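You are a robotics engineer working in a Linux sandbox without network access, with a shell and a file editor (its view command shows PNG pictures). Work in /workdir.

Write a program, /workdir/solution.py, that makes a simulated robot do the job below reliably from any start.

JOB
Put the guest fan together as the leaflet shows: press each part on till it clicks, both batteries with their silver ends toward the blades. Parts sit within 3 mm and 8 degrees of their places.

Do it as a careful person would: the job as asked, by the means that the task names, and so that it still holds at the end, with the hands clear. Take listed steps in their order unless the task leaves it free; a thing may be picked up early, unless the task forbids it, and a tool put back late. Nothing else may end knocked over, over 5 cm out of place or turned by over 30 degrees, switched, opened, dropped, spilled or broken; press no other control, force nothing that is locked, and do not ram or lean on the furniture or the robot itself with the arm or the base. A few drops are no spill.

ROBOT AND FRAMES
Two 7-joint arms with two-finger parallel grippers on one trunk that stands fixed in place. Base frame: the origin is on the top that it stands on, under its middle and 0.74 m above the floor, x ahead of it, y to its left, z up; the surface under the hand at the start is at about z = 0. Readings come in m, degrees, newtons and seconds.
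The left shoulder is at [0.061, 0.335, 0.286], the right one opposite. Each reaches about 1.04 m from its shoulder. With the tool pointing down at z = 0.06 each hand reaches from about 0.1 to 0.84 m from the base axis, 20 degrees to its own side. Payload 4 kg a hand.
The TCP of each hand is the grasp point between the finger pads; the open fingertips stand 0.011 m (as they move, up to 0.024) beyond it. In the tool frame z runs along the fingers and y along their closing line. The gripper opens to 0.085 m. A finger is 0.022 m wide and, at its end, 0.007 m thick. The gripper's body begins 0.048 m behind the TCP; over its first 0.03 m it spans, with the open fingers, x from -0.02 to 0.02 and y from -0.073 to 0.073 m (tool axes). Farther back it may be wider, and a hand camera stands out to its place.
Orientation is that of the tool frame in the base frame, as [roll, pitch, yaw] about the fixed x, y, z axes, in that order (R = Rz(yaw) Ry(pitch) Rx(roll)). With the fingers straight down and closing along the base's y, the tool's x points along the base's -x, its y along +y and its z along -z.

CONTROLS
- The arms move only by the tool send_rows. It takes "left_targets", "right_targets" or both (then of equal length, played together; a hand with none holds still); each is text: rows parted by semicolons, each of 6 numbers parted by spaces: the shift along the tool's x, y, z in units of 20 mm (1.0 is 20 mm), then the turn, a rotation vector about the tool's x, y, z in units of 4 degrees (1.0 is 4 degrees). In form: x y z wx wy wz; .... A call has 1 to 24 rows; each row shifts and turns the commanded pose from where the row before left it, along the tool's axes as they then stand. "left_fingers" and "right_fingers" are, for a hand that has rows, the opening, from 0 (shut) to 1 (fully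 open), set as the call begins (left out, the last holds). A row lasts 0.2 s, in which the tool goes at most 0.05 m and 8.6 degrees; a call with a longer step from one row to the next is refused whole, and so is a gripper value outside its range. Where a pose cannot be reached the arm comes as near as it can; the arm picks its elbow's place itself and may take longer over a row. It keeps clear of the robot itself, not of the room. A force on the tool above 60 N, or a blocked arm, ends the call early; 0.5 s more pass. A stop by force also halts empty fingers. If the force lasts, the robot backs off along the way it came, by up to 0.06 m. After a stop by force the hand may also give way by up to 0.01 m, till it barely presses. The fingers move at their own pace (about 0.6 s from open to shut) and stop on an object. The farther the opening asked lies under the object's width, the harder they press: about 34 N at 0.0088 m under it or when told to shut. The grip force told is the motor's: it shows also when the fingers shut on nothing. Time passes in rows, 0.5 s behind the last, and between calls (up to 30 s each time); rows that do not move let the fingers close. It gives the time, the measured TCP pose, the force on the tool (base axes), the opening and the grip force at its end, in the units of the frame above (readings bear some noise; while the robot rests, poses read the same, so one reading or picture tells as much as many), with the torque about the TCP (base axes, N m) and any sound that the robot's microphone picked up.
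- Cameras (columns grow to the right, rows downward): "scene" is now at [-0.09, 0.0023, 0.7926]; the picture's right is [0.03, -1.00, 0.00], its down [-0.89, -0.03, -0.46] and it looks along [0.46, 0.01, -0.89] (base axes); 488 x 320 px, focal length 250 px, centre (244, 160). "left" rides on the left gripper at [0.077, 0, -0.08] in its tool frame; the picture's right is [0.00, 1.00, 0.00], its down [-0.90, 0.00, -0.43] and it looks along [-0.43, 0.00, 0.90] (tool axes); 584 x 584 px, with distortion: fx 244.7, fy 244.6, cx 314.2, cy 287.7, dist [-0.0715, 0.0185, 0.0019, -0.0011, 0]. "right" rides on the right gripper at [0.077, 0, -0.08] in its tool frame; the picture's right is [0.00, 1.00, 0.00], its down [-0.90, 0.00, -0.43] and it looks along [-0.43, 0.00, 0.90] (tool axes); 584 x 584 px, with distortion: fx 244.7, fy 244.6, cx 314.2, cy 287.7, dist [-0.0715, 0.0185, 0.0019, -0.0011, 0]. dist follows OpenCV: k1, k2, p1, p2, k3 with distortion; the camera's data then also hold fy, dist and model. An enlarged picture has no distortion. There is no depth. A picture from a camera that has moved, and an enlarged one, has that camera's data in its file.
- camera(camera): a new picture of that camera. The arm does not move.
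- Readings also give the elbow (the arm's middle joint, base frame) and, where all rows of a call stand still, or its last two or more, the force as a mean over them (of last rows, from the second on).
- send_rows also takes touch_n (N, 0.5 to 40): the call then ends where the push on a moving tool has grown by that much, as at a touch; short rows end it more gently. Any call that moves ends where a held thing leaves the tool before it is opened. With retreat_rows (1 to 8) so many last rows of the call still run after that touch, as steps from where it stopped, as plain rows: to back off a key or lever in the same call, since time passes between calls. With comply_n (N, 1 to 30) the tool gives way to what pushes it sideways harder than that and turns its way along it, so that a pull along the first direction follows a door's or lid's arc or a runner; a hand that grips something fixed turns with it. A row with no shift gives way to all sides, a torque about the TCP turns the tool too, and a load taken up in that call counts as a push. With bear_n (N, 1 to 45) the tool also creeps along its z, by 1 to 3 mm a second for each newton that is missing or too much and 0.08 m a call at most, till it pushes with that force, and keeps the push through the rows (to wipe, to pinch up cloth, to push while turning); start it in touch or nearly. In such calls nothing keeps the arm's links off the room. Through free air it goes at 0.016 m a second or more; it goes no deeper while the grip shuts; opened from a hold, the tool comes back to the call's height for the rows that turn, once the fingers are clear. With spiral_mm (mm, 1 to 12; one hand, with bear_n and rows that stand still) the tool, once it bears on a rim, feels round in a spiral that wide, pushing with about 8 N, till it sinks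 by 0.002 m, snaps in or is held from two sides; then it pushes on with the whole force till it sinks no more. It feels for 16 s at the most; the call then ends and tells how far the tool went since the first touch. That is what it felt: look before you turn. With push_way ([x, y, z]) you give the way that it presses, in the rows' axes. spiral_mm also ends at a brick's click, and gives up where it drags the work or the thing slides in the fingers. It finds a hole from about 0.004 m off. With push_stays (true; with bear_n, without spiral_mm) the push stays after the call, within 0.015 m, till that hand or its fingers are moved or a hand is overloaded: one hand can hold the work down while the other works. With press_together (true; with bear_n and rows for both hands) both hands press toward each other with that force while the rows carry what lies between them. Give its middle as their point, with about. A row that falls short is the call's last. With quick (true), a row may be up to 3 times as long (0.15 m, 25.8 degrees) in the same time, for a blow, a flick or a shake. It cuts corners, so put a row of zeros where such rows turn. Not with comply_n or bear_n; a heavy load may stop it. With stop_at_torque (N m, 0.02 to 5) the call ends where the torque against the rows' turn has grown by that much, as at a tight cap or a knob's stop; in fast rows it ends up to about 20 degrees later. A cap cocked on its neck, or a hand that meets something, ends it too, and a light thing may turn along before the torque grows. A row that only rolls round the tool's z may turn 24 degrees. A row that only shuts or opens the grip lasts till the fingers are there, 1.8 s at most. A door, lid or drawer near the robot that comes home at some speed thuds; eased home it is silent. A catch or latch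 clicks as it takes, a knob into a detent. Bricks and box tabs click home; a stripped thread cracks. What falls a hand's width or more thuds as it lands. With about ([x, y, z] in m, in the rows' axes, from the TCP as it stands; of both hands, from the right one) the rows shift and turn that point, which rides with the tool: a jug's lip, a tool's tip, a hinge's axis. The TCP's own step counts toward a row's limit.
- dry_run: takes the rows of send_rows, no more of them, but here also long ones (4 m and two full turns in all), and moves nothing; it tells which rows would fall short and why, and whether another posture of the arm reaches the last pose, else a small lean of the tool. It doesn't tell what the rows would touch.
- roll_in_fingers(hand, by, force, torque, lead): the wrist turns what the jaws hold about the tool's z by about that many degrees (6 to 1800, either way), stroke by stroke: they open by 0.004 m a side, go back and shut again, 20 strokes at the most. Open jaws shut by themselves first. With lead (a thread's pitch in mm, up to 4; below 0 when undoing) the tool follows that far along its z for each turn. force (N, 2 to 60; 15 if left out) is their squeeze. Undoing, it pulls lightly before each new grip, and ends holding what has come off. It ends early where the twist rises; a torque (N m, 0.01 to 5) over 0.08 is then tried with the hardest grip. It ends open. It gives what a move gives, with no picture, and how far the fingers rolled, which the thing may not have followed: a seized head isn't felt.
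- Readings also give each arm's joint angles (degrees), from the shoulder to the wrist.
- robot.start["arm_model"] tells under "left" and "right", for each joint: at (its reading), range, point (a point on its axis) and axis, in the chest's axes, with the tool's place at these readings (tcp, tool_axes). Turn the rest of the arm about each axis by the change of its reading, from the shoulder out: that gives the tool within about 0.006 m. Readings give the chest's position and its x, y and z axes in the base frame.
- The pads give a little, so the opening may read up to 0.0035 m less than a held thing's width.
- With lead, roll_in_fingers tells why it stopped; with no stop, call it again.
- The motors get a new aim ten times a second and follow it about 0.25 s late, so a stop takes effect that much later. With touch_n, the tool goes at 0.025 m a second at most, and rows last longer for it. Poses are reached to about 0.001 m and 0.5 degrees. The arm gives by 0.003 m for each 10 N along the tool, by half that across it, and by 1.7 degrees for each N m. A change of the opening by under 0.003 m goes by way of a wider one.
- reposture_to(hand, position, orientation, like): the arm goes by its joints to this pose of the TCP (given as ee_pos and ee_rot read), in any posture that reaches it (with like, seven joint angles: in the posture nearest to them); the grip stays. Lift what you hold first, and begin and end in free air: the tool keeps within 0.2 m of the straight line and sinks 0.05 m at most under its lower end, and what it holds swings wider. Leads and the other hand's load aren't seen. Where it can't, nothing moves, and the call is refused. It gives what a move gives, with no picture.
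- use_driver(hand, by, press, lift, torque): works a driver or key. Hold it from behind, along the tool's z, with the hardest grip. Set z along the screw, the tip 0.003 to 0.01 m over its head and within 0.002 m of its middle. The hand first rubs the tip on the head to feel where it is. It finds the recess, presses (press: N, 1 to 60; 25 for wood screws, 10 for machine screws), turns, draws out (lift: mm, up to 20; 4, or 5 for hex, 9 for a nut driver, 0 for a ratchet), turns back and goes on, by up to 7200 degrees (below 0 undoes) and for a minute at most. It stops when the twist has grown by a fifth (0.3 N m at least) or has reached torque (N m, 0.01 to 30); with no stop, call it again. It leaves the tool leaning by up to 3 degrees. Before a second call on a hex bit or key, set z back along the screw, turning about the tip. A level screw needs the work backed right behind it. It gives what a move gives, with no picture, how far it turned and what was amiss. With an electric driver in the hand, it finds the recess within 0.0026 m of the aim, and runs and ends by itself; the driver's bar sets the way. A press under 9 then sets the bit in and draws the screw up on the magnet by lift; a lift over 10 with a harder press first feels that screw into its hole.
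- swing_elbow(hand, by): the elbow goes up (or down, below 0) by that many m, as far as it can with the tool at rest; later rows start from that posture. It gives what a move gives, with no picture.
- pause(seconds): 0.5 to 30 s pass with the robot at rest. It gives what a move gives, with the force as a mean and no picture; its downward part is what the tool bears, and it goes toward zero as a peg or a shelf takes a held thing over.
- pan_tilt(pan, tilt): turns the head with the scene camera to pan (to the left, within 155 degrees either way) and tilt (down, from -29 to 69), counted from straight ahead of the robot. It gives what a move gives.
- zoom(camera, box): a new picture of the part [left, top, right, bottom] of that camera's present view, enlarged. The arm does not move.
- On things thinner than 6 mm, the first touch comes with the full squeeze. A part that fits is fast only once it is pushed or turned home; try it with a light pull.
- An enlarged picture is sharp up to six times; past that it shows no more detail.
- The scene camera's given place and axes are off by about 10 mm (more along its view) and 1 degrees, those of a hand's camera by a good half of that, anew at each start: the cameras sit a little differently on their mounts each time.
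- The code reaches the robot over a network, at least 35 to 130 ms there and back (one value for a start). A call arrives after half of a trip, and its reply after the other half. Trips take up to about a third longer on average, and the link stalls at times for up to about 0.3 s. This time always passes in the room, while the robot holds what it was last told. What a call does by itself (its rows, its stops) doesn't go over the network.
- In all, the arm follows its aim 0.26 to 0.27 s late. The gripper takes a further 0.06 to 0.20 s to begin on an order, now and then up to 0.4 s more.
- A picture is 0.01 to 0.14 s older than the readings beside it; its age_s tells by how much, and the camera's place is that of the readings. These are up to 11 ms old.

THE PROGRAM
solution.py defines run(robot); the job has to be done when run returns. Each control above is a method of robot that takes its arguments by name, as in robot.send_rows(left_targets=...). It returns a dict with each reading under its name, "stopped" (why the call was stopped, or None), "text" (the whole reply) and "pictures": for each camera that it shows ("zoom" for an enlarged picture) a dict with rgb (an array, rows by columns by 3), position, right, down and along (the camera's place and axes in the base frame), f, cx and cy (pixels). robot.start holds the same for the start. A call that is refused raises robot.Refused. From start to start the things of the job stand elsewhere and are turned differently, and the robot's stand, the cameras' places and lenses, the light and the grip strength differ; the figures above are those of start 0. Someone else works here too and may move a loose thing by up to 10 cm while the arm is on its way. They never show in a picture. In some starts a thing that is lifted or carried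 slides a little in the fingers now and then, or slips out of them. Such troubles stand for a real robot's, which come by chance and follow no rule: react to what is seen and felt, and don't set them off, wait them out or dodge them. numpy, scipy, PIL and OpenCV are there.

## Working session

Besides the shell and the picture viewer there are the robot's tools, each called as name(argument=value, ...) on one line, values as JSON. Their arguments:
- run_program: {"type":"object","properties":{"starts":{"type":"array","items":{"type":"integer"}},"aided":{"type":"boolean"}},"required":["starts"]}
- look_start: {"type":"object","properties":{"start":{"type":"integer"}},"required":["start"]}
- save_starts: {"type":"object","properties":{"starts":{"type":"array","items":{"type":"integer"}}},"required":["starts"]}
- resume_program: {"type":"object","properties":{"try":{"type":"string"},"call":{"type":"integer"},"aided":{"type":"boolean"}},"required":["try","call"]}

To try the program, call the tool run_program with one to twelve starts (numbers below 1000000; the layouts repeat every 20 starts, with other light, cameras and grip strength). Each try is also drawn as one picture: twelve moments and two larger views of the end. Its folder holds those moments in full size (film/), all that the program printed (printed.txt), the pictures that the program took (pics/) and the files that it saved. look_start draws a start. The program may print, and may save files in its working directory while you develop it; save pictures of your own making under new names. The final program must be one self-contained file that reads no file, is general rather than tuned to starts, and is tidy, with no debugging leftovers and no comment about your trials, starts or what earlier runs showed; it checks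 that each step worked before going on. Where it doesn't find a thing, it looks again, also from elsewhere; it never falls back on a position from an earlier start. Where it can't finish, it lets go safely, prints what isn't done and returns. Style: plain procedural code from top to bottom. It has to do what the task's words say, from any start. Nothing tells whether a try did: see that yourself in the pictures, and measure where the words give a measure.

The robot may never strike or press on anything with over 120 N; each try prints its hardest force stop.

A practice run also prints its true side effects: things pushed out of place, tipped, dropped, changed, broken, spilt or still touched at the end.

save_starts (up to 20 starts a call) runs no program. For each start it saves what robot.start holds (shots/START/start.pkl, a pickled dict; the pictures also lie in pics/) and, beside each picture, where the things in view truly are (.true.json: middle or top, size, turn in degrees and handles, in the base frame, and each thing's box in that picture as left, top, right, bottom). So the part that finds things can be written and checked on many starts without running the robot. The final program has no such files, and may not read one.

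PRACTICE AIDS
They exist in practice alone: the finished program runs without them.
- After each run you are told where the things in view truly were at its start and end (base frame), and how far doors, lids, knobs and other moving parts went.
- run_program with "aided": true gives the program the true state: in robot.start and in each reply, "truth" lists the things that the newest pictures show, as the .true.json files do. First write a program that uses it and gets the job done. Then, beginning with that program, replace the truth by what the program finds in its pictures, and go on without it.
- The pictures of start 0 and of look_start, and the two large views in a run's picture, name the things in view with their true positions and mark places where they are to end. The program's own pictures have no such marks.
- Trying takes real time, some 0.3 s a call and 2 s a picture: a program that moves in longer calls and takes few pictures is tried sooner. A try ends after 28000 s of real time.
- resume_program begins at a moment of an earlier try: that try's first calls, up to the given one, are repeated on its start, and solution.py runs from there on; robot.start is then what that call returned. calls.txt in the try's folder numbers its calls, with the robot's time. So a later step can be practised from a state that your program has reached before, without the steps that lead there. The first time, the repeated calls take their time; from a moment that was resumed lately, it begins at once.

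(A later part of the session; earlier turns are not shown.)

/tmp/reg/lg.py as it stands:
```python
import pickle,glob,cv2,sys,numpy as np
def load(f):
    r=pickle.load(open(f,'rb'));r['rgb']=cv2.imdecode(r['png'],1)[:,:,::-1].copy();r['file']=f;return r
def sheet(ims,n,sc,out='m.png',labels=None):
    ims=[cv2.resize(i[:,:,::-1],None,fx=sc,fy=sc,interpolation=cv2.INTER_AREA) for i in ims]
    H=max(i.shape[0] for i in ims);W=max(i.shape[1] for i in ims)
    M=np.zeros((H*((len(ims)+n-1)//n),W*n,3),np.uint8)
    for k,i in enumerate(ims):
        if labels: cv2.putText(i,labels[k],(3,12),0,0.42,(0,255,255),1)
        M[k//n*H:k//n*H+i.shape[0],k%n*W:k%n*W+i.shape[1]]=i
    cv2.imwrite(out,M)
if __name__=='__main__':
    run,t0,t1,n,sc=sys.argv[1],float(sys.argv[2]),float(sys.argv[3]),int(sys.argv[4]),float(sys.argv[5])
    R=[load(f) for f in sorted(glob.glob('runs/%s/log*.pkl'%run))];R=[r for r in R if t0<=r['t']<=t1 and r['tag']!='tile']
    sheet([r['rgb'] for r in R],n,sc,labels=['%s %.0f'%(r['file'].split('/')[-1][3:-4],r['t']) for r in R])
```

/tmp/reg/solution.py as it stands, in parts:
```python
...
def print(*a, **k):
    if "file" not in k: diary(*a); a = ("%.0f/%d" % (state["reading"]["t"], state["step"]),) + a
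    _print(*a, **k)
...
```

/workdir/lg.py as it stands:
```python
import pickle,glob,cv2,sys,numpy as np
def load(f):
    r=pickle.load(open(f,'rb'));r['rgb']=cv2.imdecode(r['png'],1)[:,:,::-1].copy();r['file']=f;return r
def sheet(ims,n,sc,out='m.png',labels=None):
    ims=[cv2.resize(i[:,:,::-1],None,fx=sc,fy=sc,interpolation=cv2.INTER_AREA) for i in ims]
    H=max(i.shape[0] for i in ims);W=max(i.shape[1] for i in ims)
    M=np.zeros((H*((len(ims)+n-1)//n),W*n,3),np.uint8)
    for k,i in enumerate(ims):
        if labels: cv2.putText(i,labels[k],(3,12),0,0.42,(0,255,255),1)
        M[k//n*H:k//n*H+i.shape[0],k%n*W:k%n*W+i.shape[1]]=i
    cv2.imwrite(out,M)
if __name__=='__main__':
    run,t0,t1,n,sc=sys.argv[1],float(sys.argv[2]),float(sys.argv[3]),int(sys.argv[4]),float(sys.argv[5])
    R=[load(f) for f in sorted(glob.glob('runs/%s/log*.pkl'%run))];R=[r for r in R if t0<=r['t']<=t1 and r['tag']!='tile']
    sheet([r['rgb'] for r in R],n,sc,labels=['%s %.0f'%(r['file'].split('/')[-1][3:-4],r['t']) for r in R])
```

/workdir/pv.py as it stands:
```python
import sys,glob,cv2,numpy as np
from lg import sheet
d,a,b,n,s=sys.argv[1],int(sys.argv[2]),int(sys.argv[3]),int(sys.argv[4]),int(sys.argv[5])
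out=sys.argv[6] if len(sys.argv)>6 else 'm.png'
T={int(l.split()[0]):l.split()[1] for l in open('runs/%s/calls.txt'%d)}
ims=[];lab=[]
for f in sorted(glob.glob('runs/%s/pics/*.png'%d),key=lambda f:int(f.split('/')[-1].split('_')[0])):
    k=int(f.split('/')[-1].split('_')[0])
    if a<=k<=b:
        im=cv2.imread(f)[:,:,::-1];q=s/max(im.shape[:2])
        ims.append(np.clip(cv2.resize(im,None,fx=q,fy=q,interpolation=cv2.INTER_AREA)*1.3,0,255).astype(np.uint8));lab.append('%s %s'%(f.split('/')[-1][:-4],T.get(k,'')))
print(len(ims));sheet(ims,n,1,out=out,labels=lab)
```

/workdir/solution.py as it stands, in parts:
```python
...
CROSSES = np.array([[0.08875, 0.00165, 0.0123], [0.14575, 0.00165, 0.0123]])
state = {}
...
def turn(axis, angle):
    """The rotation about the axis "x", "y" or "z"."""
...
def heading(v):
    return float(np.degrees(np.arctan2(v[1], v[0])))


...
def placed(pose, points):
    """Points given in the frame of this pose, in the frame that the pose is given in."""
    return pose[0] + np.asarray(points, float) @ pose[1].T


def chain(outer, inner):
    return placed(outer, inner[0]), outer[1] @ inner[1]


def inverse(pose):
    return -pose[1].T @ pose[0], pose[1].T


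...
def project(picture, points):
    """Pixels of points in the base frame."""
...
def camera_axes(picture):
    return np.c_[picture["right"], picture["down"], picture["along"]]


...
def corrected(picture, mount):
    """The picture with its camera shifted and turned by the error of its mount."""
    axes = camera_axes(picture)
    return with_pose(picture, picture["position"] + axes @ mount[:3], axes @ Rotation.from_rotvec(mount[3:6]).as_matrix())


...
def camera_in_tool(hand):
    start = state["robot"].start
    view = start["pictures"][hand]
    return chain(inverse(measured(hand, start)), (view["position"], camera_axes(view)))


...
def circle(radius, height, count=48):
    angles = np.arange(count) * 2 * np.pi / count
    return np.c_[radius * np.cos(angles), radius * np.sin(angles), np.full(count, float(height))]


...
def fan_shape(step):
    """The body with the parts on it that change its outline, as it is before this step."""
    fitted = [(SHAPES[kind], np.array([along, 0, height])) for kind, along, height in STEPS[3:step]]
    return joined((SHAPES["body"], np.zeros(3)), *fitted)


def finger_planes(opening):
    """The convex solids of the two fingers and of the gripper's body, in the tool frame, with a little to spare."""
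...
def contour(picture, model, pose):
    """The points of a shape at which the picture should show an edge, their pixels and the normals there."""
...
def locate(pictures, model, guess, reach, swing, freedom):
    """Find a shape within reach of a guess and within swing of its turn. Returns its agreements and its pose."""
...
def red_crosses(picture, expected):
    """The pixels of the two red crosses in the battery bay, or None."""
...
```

View /workdir/m.png

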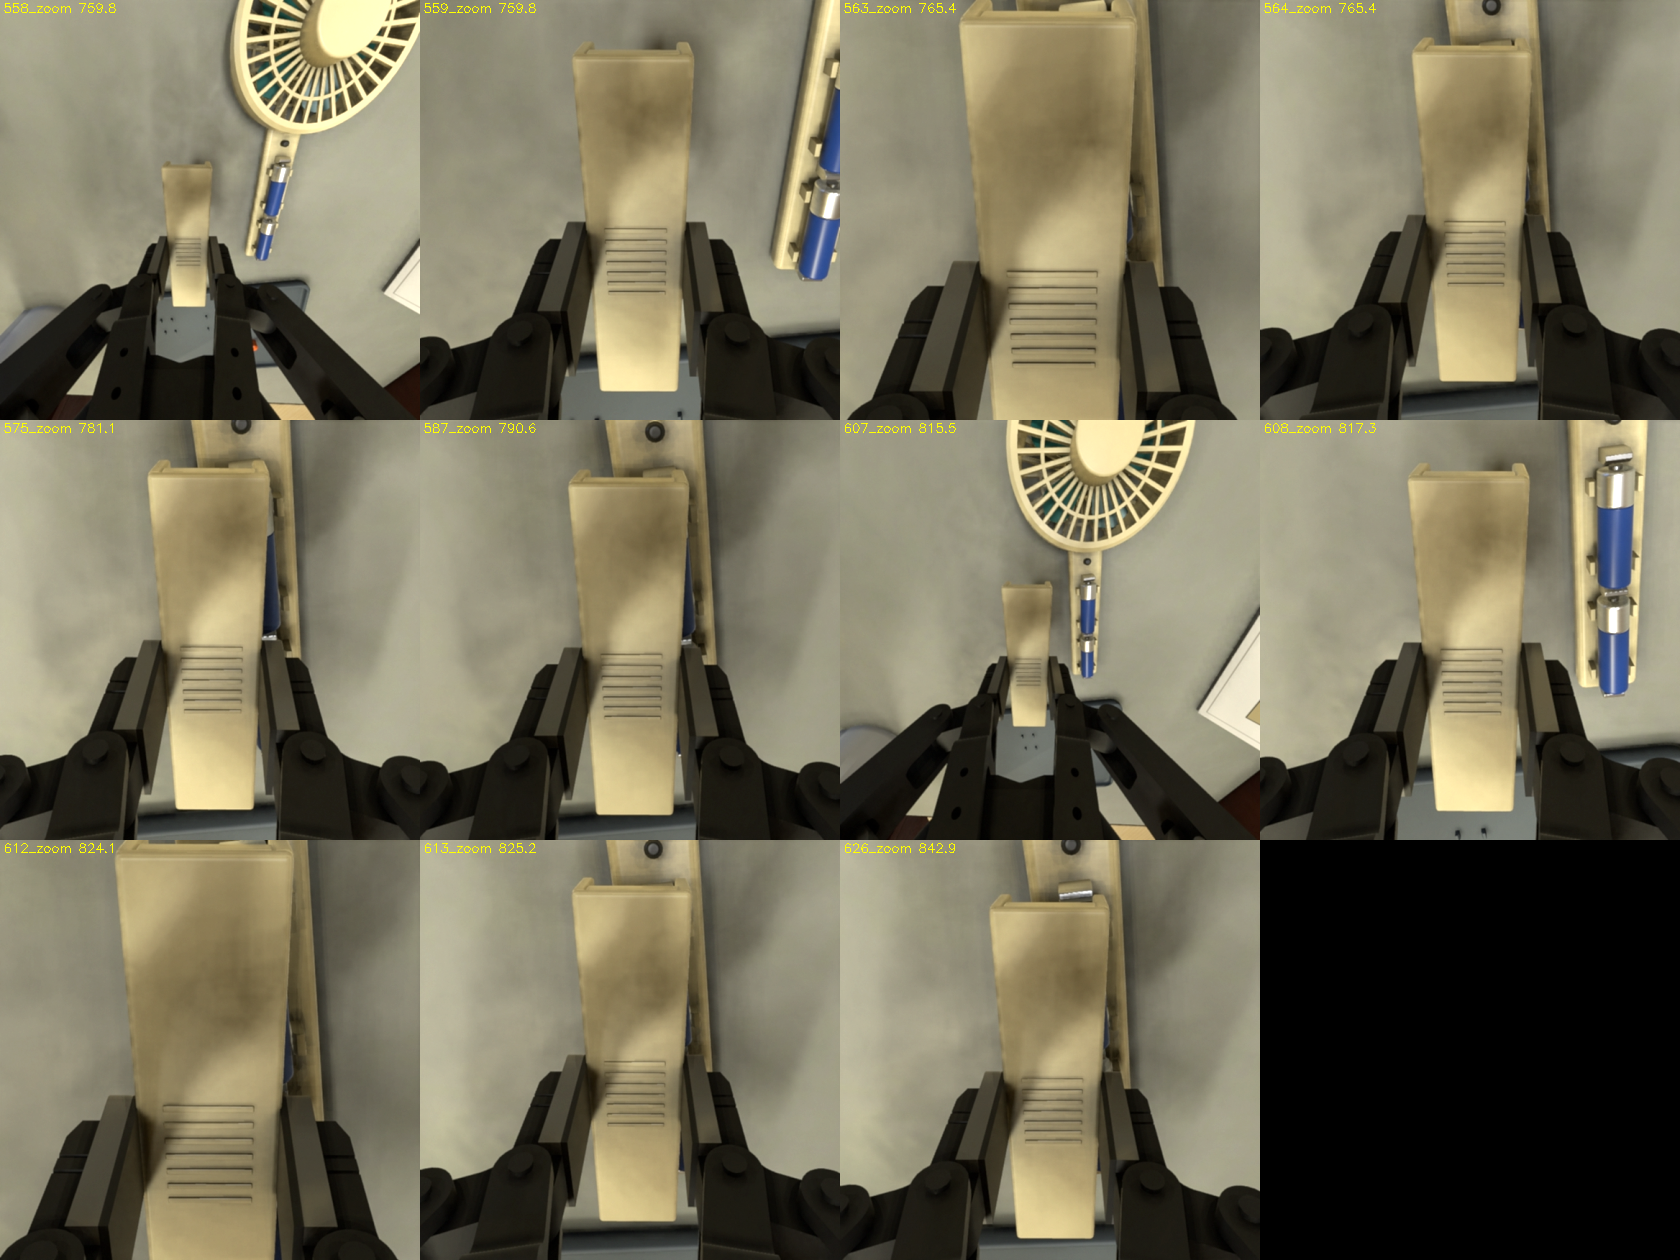

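```bash
cd /workdir && sed -n 1300,1472p solution.py; cat mk.sh; ls src; cat final.py
```

```text
def red_crosses(picture, expected):
    """The pixels of the two red crosses in the battery bay, or None."""
    rgb = cv2.GaussianBlur(picture["rgb"].astype(np.float32), (0, 0), 0.8) + 2
    redness = np.log(rgb[..., 0] / rgb[..., 1])
    count, labels, stats, middles = cv2.connectedComponentsWithStats((redness - np.median(redness) > 0.5).astype(np.uint8))
    scale = picture["f"] / ((expected.mean(0) - picture["position"]) @ picture["along"])
    spots = []
    for i in range(1, count):
        _, green, blue = np.median(rgb[labels == i], axis=0)
        if 0.5 < stats[i, cv2.CC_STAT_AREA] / scale ** 2 / 28e-6 < 1.7 and blue > 0.6 * green:
            spots.append(middles[i])
    span = np.diff(project(picture, expected), axis=0)[0]
    pairs = [(np.linalg.norm(b - a - span), np.array([a, b])) for a in spots for b in spots]
    miss, pair = min(pairs, key=lambda pair: pair[0], default=(np.inf, None))
    return pair if miss < 0.25 * np.linalg.norm(span) else None


def pose_facing(hand, point, distance, spin, lean, across=0.0, up=0.0):
    """The cost and the easiest pose near this turn and lean that has a point before the hand's camera."""
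    position, axes = camera_in_tool(hand)
    choices = []
    for give in (0, 20, -20, 40, -40):
        for bow in (0, -10, 10):
            R = tool_axes(heading(point - SHOULDER[hand]) + 180 + spin + give, lean + bow)
            pose = (point - R @ (position + [up, across, 0] + distance * axes[:, 2]), R)
            choices.append((strain(hand, pose) + abs(give) / 20 + abs(bow) / 10, pose))
    return min(choices, key=lambda choice: choice[0])


def calibrate(hand):
    """Find how the hand's camera really sits, from views of the red crosses from several sides."""
    crosses, views = placed(state["body"], CROSSES), []
    for view in [(0.24, 0, 10), (0.19, 0, 10, 0.06, 0.04), (0.19, 0, 10, -0.06, 0.04), (0.19, 70, 20, 0, 0.02),
                 (0.24, 70, 5, 0.03), (0.23, 0, 22, 0, 0.06), (0.24, -70, 5, -0.03), (0.19, -70, 20, 0, 0.02)]:
        cost, pose = pose_facing(hand, crosses.mean(0), *view)
        if cost > 8:
            continue
        travel(hand, raised(pose, max(0.0, 0.095 - pose[0][2])), opening=FULL_OPENING, rest=1)
        picture = close_up(hand, crosses, 0.02 if views else 0.045)
        pixels = red_crosses(picture, crosses)
        if pixels is not None:
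            if not views:
                crosses = np.array([ray_to_plane(picture, pixel, CROSSES[0, 2]) for pixel in pixels])
            views.append((picture, pixels))
    if len(views) < 5:
        state["mistaken"].append(("body", state["body"][0]))
        raise Trouble("the %s hand does not see the marks on the fan" % hand)

    def misses(x):
        body = (np.array([x[6], x[7], 0.0]), turn("z", np.degrees(x[8])))
        seen = [(project(corrected(picture, x), placed(body, CROSSES)) - pixels) / picture["f"] * 0.2 for picture, pixels in views]
        return np.r_[np.ravel(seen) / 0.0001, x[:3] / 0.007, x[3:6] / 0.012]

    yaw = heading(crosses[1] - crosses[0])
    head = crosses[0] - turn("z", yaw) @ CROSSES[0]
    solved = least_squares(misses, np.r_[np.zeros(6), head[:2], np.radians(yaw)], x_scale=1e-3, loss="soft_l1")
    if np.sort(abs(solved.fun))[-3] > 5:
        raise Trouble("the views of the %s hand do not agree" % hand)
    state["mounts"][hand] = solved.x[:6]
    state["body"] = (np.array([solved.x[6], solved.x[7], 0.0]), turn("z", np.degrees(solved.x[8])))


# ---------------------------------------------------------------- surveying the table

def patch_from_above(camera, view, xs, ys):
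    """A part of the table seen from above, joined from an enlarged picture for each cell of this grid."""
    cells = [block(x0 - 0.015, x1 + 0.015, y0 - 0.015, y1 + 0.015, 0, 0.01) for x0, x1 in zip(xs, xs[1:]) for y0, y1 in zip(ys, ys[1:])]
    tiles = [enlarge(camera, view, cell) for cell in cells]
    if camera in HANDS:
        tiles = [on_hand(camera, tile) for tile in tiles]
    picture = from_above(tiles, (xs[0] - 0.02, xs[-1] + 0.02), (ys[0] - 0.02, ys[-1] + 0.02))
    return picture


def pose_over(point, distance):
    """The hand and its easiest pose for having this point before its camera."""
    choices = []
    for hand in HANDS:
        for spin in range(-90, 91, 30):
            for lean in (0, 12, 25):
                R = tool_axes(heading(point - SHOULDER[hand]) + 180 + spin, lean)
                camera = chain((np.zeros(3), R), camera_in_tool(hand))
                pose = (point - camera[0] - distance * camera[1][:, 2], R)
                choices.append((strain(hand, pose) + abs(spin) / 60 + (25 - lean) / 25 + np.linalg.norm(point - SHOULDER[hand]), hand, pose))
    return min(choices, key=lambda choice: choice[0])[1:]


def survey():
    """Find all that lies on the table with the scene camera, and correct that by a hand's look at the fan."""
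    for hand in HANDS:
        park(hand)
    call("pan_tilt", pan=0, tilt=62)
    view = call("camera", camera="scene")["pictures"]["scene"]
    find_all(patch_from_above("scene", view, np.linspace(0.04, 0.65, 4), np.linspace(-0.62, 0.62, 5)))
    from_afar = state["body"]
    if len(state["mounts"]) == len(HANDS):
        measure_body(*pose_over(placed(from_afar, [0.07, 0, 0]), 0.24))
    for hand in HANDS:
        if hand not in state["mounts"]:
            calibrate(hand)
    error = chain(state["body"], inverse(from_afar))
    for thing in state["things"]:
        thing["pose"] = chain(error, thing["pose"])
    state["hints"] = {kind: [placed(error, place) for place in places] for kind, places in state["hints"].items()}
    if state["leaflet"] is not None:
        state["leaflet"] = chain(error, state["leaflet"])


def look_over(kind, middle):
    """The places in a patch of the table at which a hand's camera sees something like this part."""
    hand, pose = pose_over(middle, 0.33)
    travel(hand, pose, opening=FULL_OPENING, rest=2)
    xs, ys = (middle[axis] + np.array([-0.19, 0, 0.19]) for axis in (0, 1))
    picture = patch_from_above(hand, hand_view(hand, measured(hand)), xs, ys)
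    masks = colour_masks(picture)
    if state["leaflet"] is not None:
        paint_out(picture, masks["free"], placed(state["leaflet"], LEAFLET_CORNERS * [0.6, 1, 0.6]), 8)
    known = len(state["things"])
    find_loose(picture, masks, [kind])
    return [middle_of(kind, thing["pose"]) for thing in state["things"][known:]]


def examine(kind, place):
    """Look at a place from three sides. Returns the part of this kind that lies there, however it lies, or None."""
    point = np.r_[place[:2], 0.025]
    options = {hand: [pose_facing(hand, point, 0.2, *way) for way in ((-60, 0), (0, -10), (60, 0))] for hand in HANDS}
    hand = min(HANDS, key=lambda hand: sum(min(cost, 15) for cost, _ in options[hand]) + state["parked"][hand])
    poses, views = [pose for cost, pose in options[hand] if cost < 15], []
    if len(poses) < 2:
        return None
    for pose in poses:
        travel(hand, pose, opening=FULL_OPENING, rest=2)
        views.append(close_up(hand, point[None], 0.055 + sum(PARTS[kind]["plan"])))
    agreement, pose = fallen_pose(views, kind, point, 0.05)
    if agreement < (0.47 if lies_well(kind, pose) else 0.52):
        return None
    if lies_well(kind, pose):
        pose = (np.r_[pose[0][:2], floor_at(pose[0])], turn("z", heading(pose[1][:, 0])))
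    same = [thing for thing in state["things"] if thing["kind"] == kind]
    if same and (not missing(kind) or min(apart(thing["pose"], pose) for thing in same) < 0.03):
        nearest = min(same, key=lambda thing: apart(thing["pose"], pose))
        state["things"] = [thing for thing in state["things"] if thing is not nearest]
    state["things"].append(dict(kind=kind, pose=pose))
    return state["things"][-1]


def search_for(kind):
    """Look closely wherever a part of this kind may be, first near where it was last. Returns it, or None."""
    last = state["last_place"]
    seen = [middle_of(kind, thing["pose"]) for thing in state["things"] if thing["kind"] == kind]
    ranked = [(np.linalg.norm(place - last) - 0.1 - 0.3 * (not missing(kind)), place) for place in seen] + [(0.0, last)]
    ranked += [(0.1 * np.linalg.norm(place - last) - 0.08, place) for place in state["hints"]["new"]]
    on_fan = placed(state["body"], [[along, 0, 0.02] for along in (0, 0.09, 0.16)])
    ranked += [(0.5 * np.linalg.norm(place - last), place) for place in on_fan if missing(kind)]
    ranked += [(0.1 + np.linalg.norm(place - last), place) for place in state["hints"].get(kind, [])]
    places, done = [place for _, place in sorted(ranked, key=lambda entry: entry[0])], []
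    patches = [np.array([x, y, 0.0]) for x in (0.2, 0.43) for y in (-0.36, 0.0, 0.36)]
    patches.sort(key=lambda patch: np.linalg.norm(patch - last))
    while places or patches and missing(kind):
        if not places:
            places = look_over(kind, patches.pop(0))
            continue
        place = places.pop(0)
        if side_gap(place) > 0.04 and all(np.linalg.norm((place - other)[:2]) > 0.03 for other in done):
            done.append(place)
            thing = examine(kind, place)
            if thing:
                return thing
    return None


# ---------------------------------------------------------------- keeping clear of things

#!/bin/bash
cd /workdir
cat src/p1.py src/p2.py src/p3.py src/p3a.py src/p3c.py src/p3e.py src/p3b.py src/p3d.py src/p4.py src/dev.py src/dev2.py > solution.py
(cd /tmp && PYTHONPATH=/workdir:$PYTHONPATH PYTHONDONTWRITEBYTECODE=1 python -c "import solution")
aid.py
dev.py
dev2.py
p1.py
p2.py
p3.py
p3a.py
p3b.py
p3c.py
p3d.py
p3e.py
p4.py
x1.py
x10.py
x11.py
x12.py
x13.py
x14.py
x15.py
x16.py
x17.py
x18.py
x19.py
x2.py
x20.py
x21.py
x3.py
x4.py
x5.py
x6.py
x7.py
x8.py
x9.py
import re,subprocess,sys,os
s="".join(open('/workdir/src/%s.py'%n).read() for n in "p1 p2 p3 p3a p3c p3e p3b p3d p4".split())
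s=re.sub(r'(?m)^ *(if .*: )?(note|log|log_fit|log_found|log_held|log_seat|log_survey|trace)\(.*\)\n','',s)
s=re.sub(r',\n +name=\(kind, yaw, lean, shift, width\)\)',')',s)
s=re.sub(r',\n +name=\(kind, "tipped".*\)\)\n',')\n',s)
assert not re.search(r'[^.\w](note|log_\w+|trace|diary)\(|[^.]\blog\(|"name"|name=',s), re.search(r'[^.\w](note|log_\w+|trace|diary)\(|[^.]\blog\(|"name"|name=',s)
open('/workdir/solution.py','w').write(s)
subprocess.run([sys.executable,'-c','import solution'],cwd='/tmp',env=dict(os.environ,PYTHONPATH='/workdir:'+os.environ.get('PYTHONPATH',''),PYTHONDONTWRITEBYTECODE='1'),check=True)
print(len(s.splitlines()),'lines')
```

```bash
cd /workdir && python pv.py 070_start288 28 112 6 270 m.png; cat devutil.py
```

```text
19
import json,glob,cv2,numpy as np
def loadpic(f):
    d=json.load(open(f[:-4]+'.json'))
    for k in('position','right','down','along','dist'):
        if k in d: d[k]=np.array(d[k],float)
    d['rgb']=cv2.imread(f)[:,:,::-1].copy()
    return d
from scipy.optimize import least_squares
from scipy.spatial.transform import Rotation as Rot
from base import project
def corr(p,x):
    R=np.c_[p['right'],p['down'],p['along']]
    q=dict(p);q['position']=p['position']+R@x[:3];R2=R@Rot.from_rotvec(x[3:6]).as_matrix()
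    q['right'],q['down'],q['along']=R2.T
    return q
def ortho(p,c,z,half,res,yaw=0):
    n=int(2*half/res) if np.isscalar(half) else None
    hx,hy=(half,half) if np.isscalar(half) else half
    a=np.arange(-hx,hx+res/2,res);b=np.arange(hy,-hy-res/2,-res)
    A,B=np.meshgrid(a,b);cs,sn=np.cos(np.radians(yaw)),np.sin(np.radians(yaw))
    P=np.c_[c[0]+A.ravel()*cs-B.ravel()*sn,c[1]+A.ravel()*sn+B.ravel()*cs,np.full(A.size,z)]
    uv=project(p,P).astype(np.float32).reshape(A.shape+(2,))
    return cv2.remap(p['rgb'],uv[...,0],uv[...,1],cv2.INTER_CUBIC)
def tri(pics,uvs):
    A=np.zeros((3,3));b=np.zeros(3)
    for p,(u,v) in zip(pics,uvs):
        d=p['along']+p['right']*(u-p['cx'])/p['f']+p['down']*(v-p['cy'])/p['f'];d/=np.linalg.norm(d)
        M=np.eye(3)-np.outer(d,d);A+=M;b+=M@p['position']
    return np.linalg.solve(A,b)
```

View /workdir/m.png

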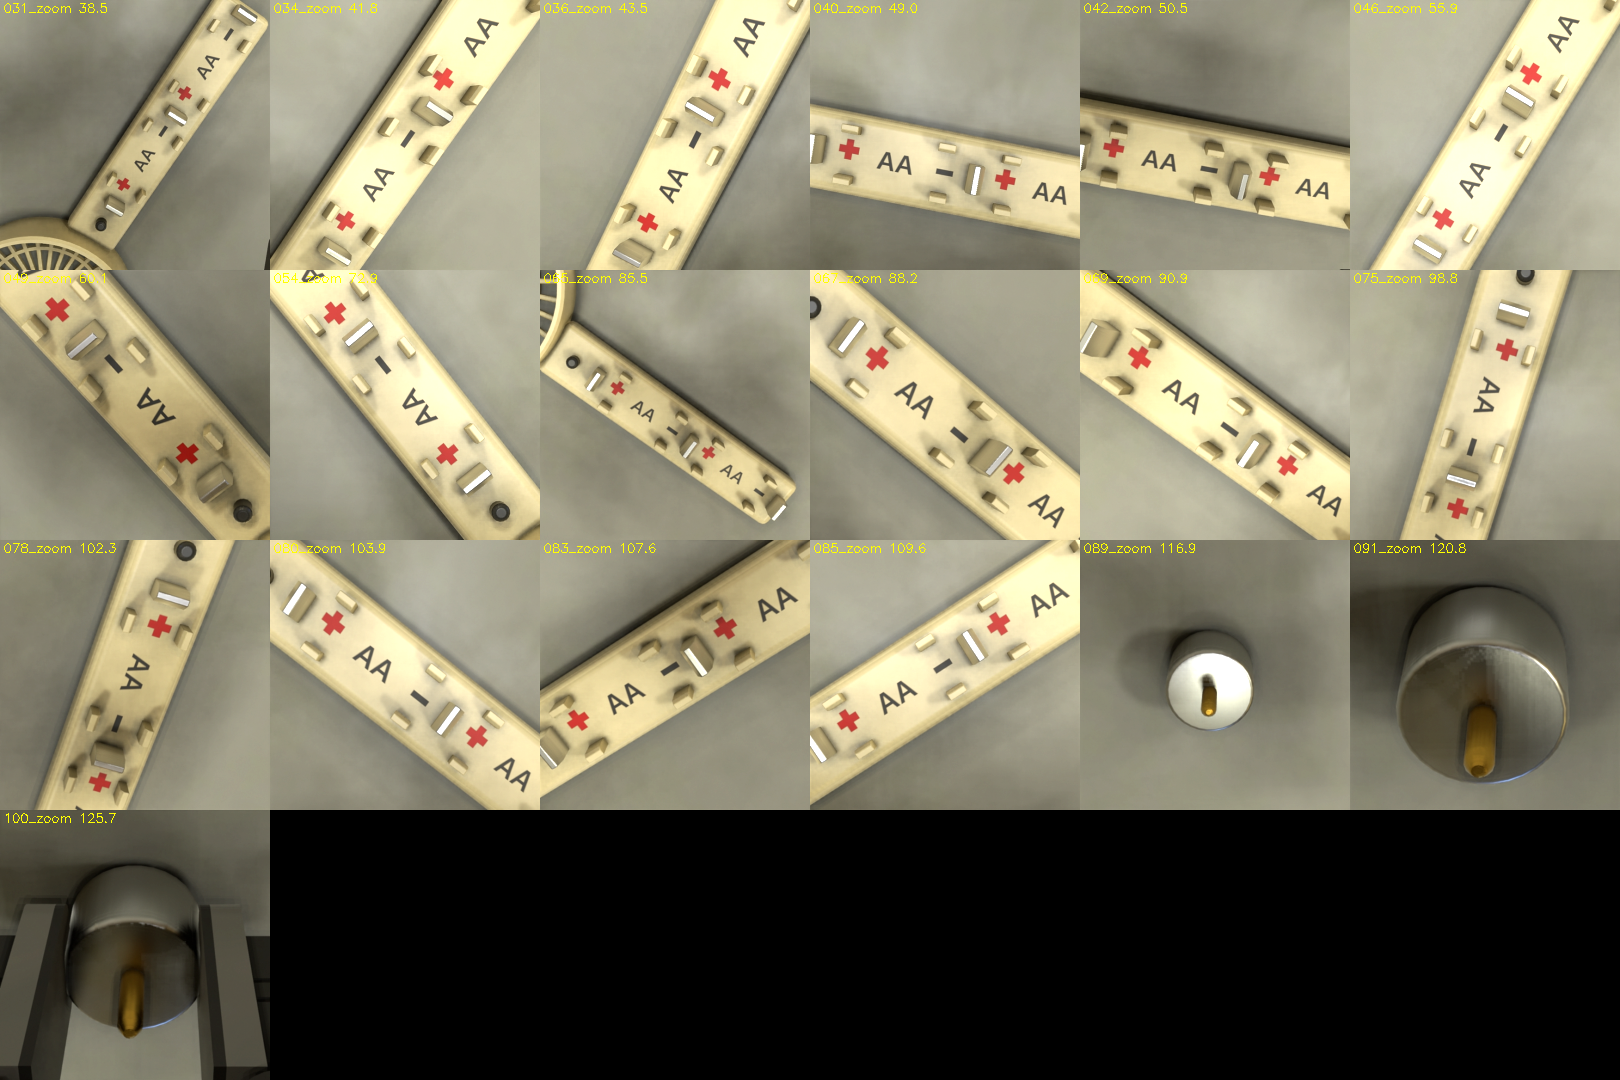

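```bash
cd /workdir && cat > b288.py <<'E'
import json,cv2,numpy as np,sys
import solution as S
from solution import *
from lg import sheet
def pic(n,run='070_start288'):
    d=json.load(open('runs/%s/pics/%03d_zoom.json'%(run,n)))
    p={k:(np.array(v,float) if isinstance(v,list) else v) for k,v in d.items()}
    p['rgb']=cv2.imread('runs/%s/pics/%03d_zoom.png'%(run,n))[:,:,::-1].copy()
    return p
guess=(np.array([0.347,0.055,0.0]),S.turn('z',-84))
def cal(ns):
    crosses=placed(guess,CROSSES);views=[(pic(n),red_crosses(pic(n),crosses)) for n in ns]
    views=[v for v in views if v[1] is not None]
    def misses(x):
        body = (np.array([x[6], x[7], 0.0]), turn("z", np.degrees(x[8])))
        seen = [(project(corrected(picture, x), placed(body, CROSSES)) - pixels) / picture["f"] * 0.2 for picture, pixels in views]
        return np.r_[np.ravel(seen) / 0.0001, x[:3] / 0.007, x[3:6] / 0.012]
    s=least_squares(misses,np.r_[np.zeros(6),guess[0][:2],np.radians(-84)],x_scale=1e-3,loss='soft_l1')
    print(len(views),np.round(s.x[:3]*1e3,1),np.round(np.degrees(s.x[3:6]),2),np.round(s.x[6:8],4),np.degrees(s.x[8]),np.round(np.sort(abs(s.fun))[-4:],1))
    return s.x
L=cal([31,34,36,40,42,46,49,54]);R=cal([65,67,69,75,78,80,83,85])
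body=(np.array([R[6],R[7],0]),turn('z',np.degrees(R[8])))
st=json.load(open('runs/070_start288/pics/000_right.json'))
CIT=(np.array([0.077,0,-0.08]),None)
import pickle
s0=pickle.load(open(sorted(__import__('glob').glob('shots/*/start.pkl'))[0],'rb'))
class Rb: start=s0
state['robot']=Rb
def onhand(n,m,w=0.028):
    p=pic(n);tool=chain((p['position'],camera_axes(p)),inverse(camera_in_tool('right')))
    return dict(corrected(p,m),tool=tool,in_front=[(tool,finger_planes(w))])
def draw(p,model,pose,im=None,c=(255,0,0),k=2):
    im=cv2.resize(p['rgb'],None,fx=k,fy=k,interpolation=cv2.INTER_CUBIC) if im is None else im
    for u,v in contour(p,model,pose)[1]: cv2.circle(im,(int(round((u+.5)*k-.5)),int(round((v+.5)*k-.5))),1,c,-1)
    return im
if __name__=='__main__':
    ims=[]
    for n,n2 in ((558,563),(607,612)):
        p=onhand(n,R);a,body=locate([p],fan_shape(6),body,0.03,5,[0.002,0.002,0,0,0,1])
        print(n,a,np.round(body[0],4),heading(body[1][:,0]))
        ims.append(draw(p,fan_shape(6),body))
        q=onhand(n2,R);ims.append(draw(q,fan_shape(6),body))
        t=chain(inverse(body),q['tool']);print('tool in body',np.round(t[0],4),np.round(placed(t,[0,0,0.018]),4),np.round(t[1],3))
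    sheet(ims,2,0.7)
E
python b288.py
```

```text
8 [ 6.2  0.3 -7.4] [-0.07  0.64 -0.08] [0.3395 0.0525] -83.70088938199156 [1.4 1.9 2.  2.3]
8 [ 4.7 -3.6  1.5] [-0.07  0.09 -0.12] [0.3396 0.0527] -83.7724461398695 [1.1 1.1 2.3 2.4]
558 [0.6751000110426861] [0.3411 0.0545 0.    ] -84.61951521412547
tool in body [0.1336 0.002  0.0628] [0.1328 0.002  0.0448] [[-0.999 -0.006 -0.047]
 [-0.006  1.    -0.   ]
 [ 0.047  0.    -0.999]]
607 [0.5310346282424668] [0.3404 0.0542 0.    ] -79.36768887400406
tool in body [1.331e-01 1.000e-04 6.220e-02] [1.321e-01 1.000e-04 4.430e-02] [[-0.999  0.004 -0.052]
 [ 0.004  1.     0.002]
 [ 0.052  0.002 -0.999]]
```

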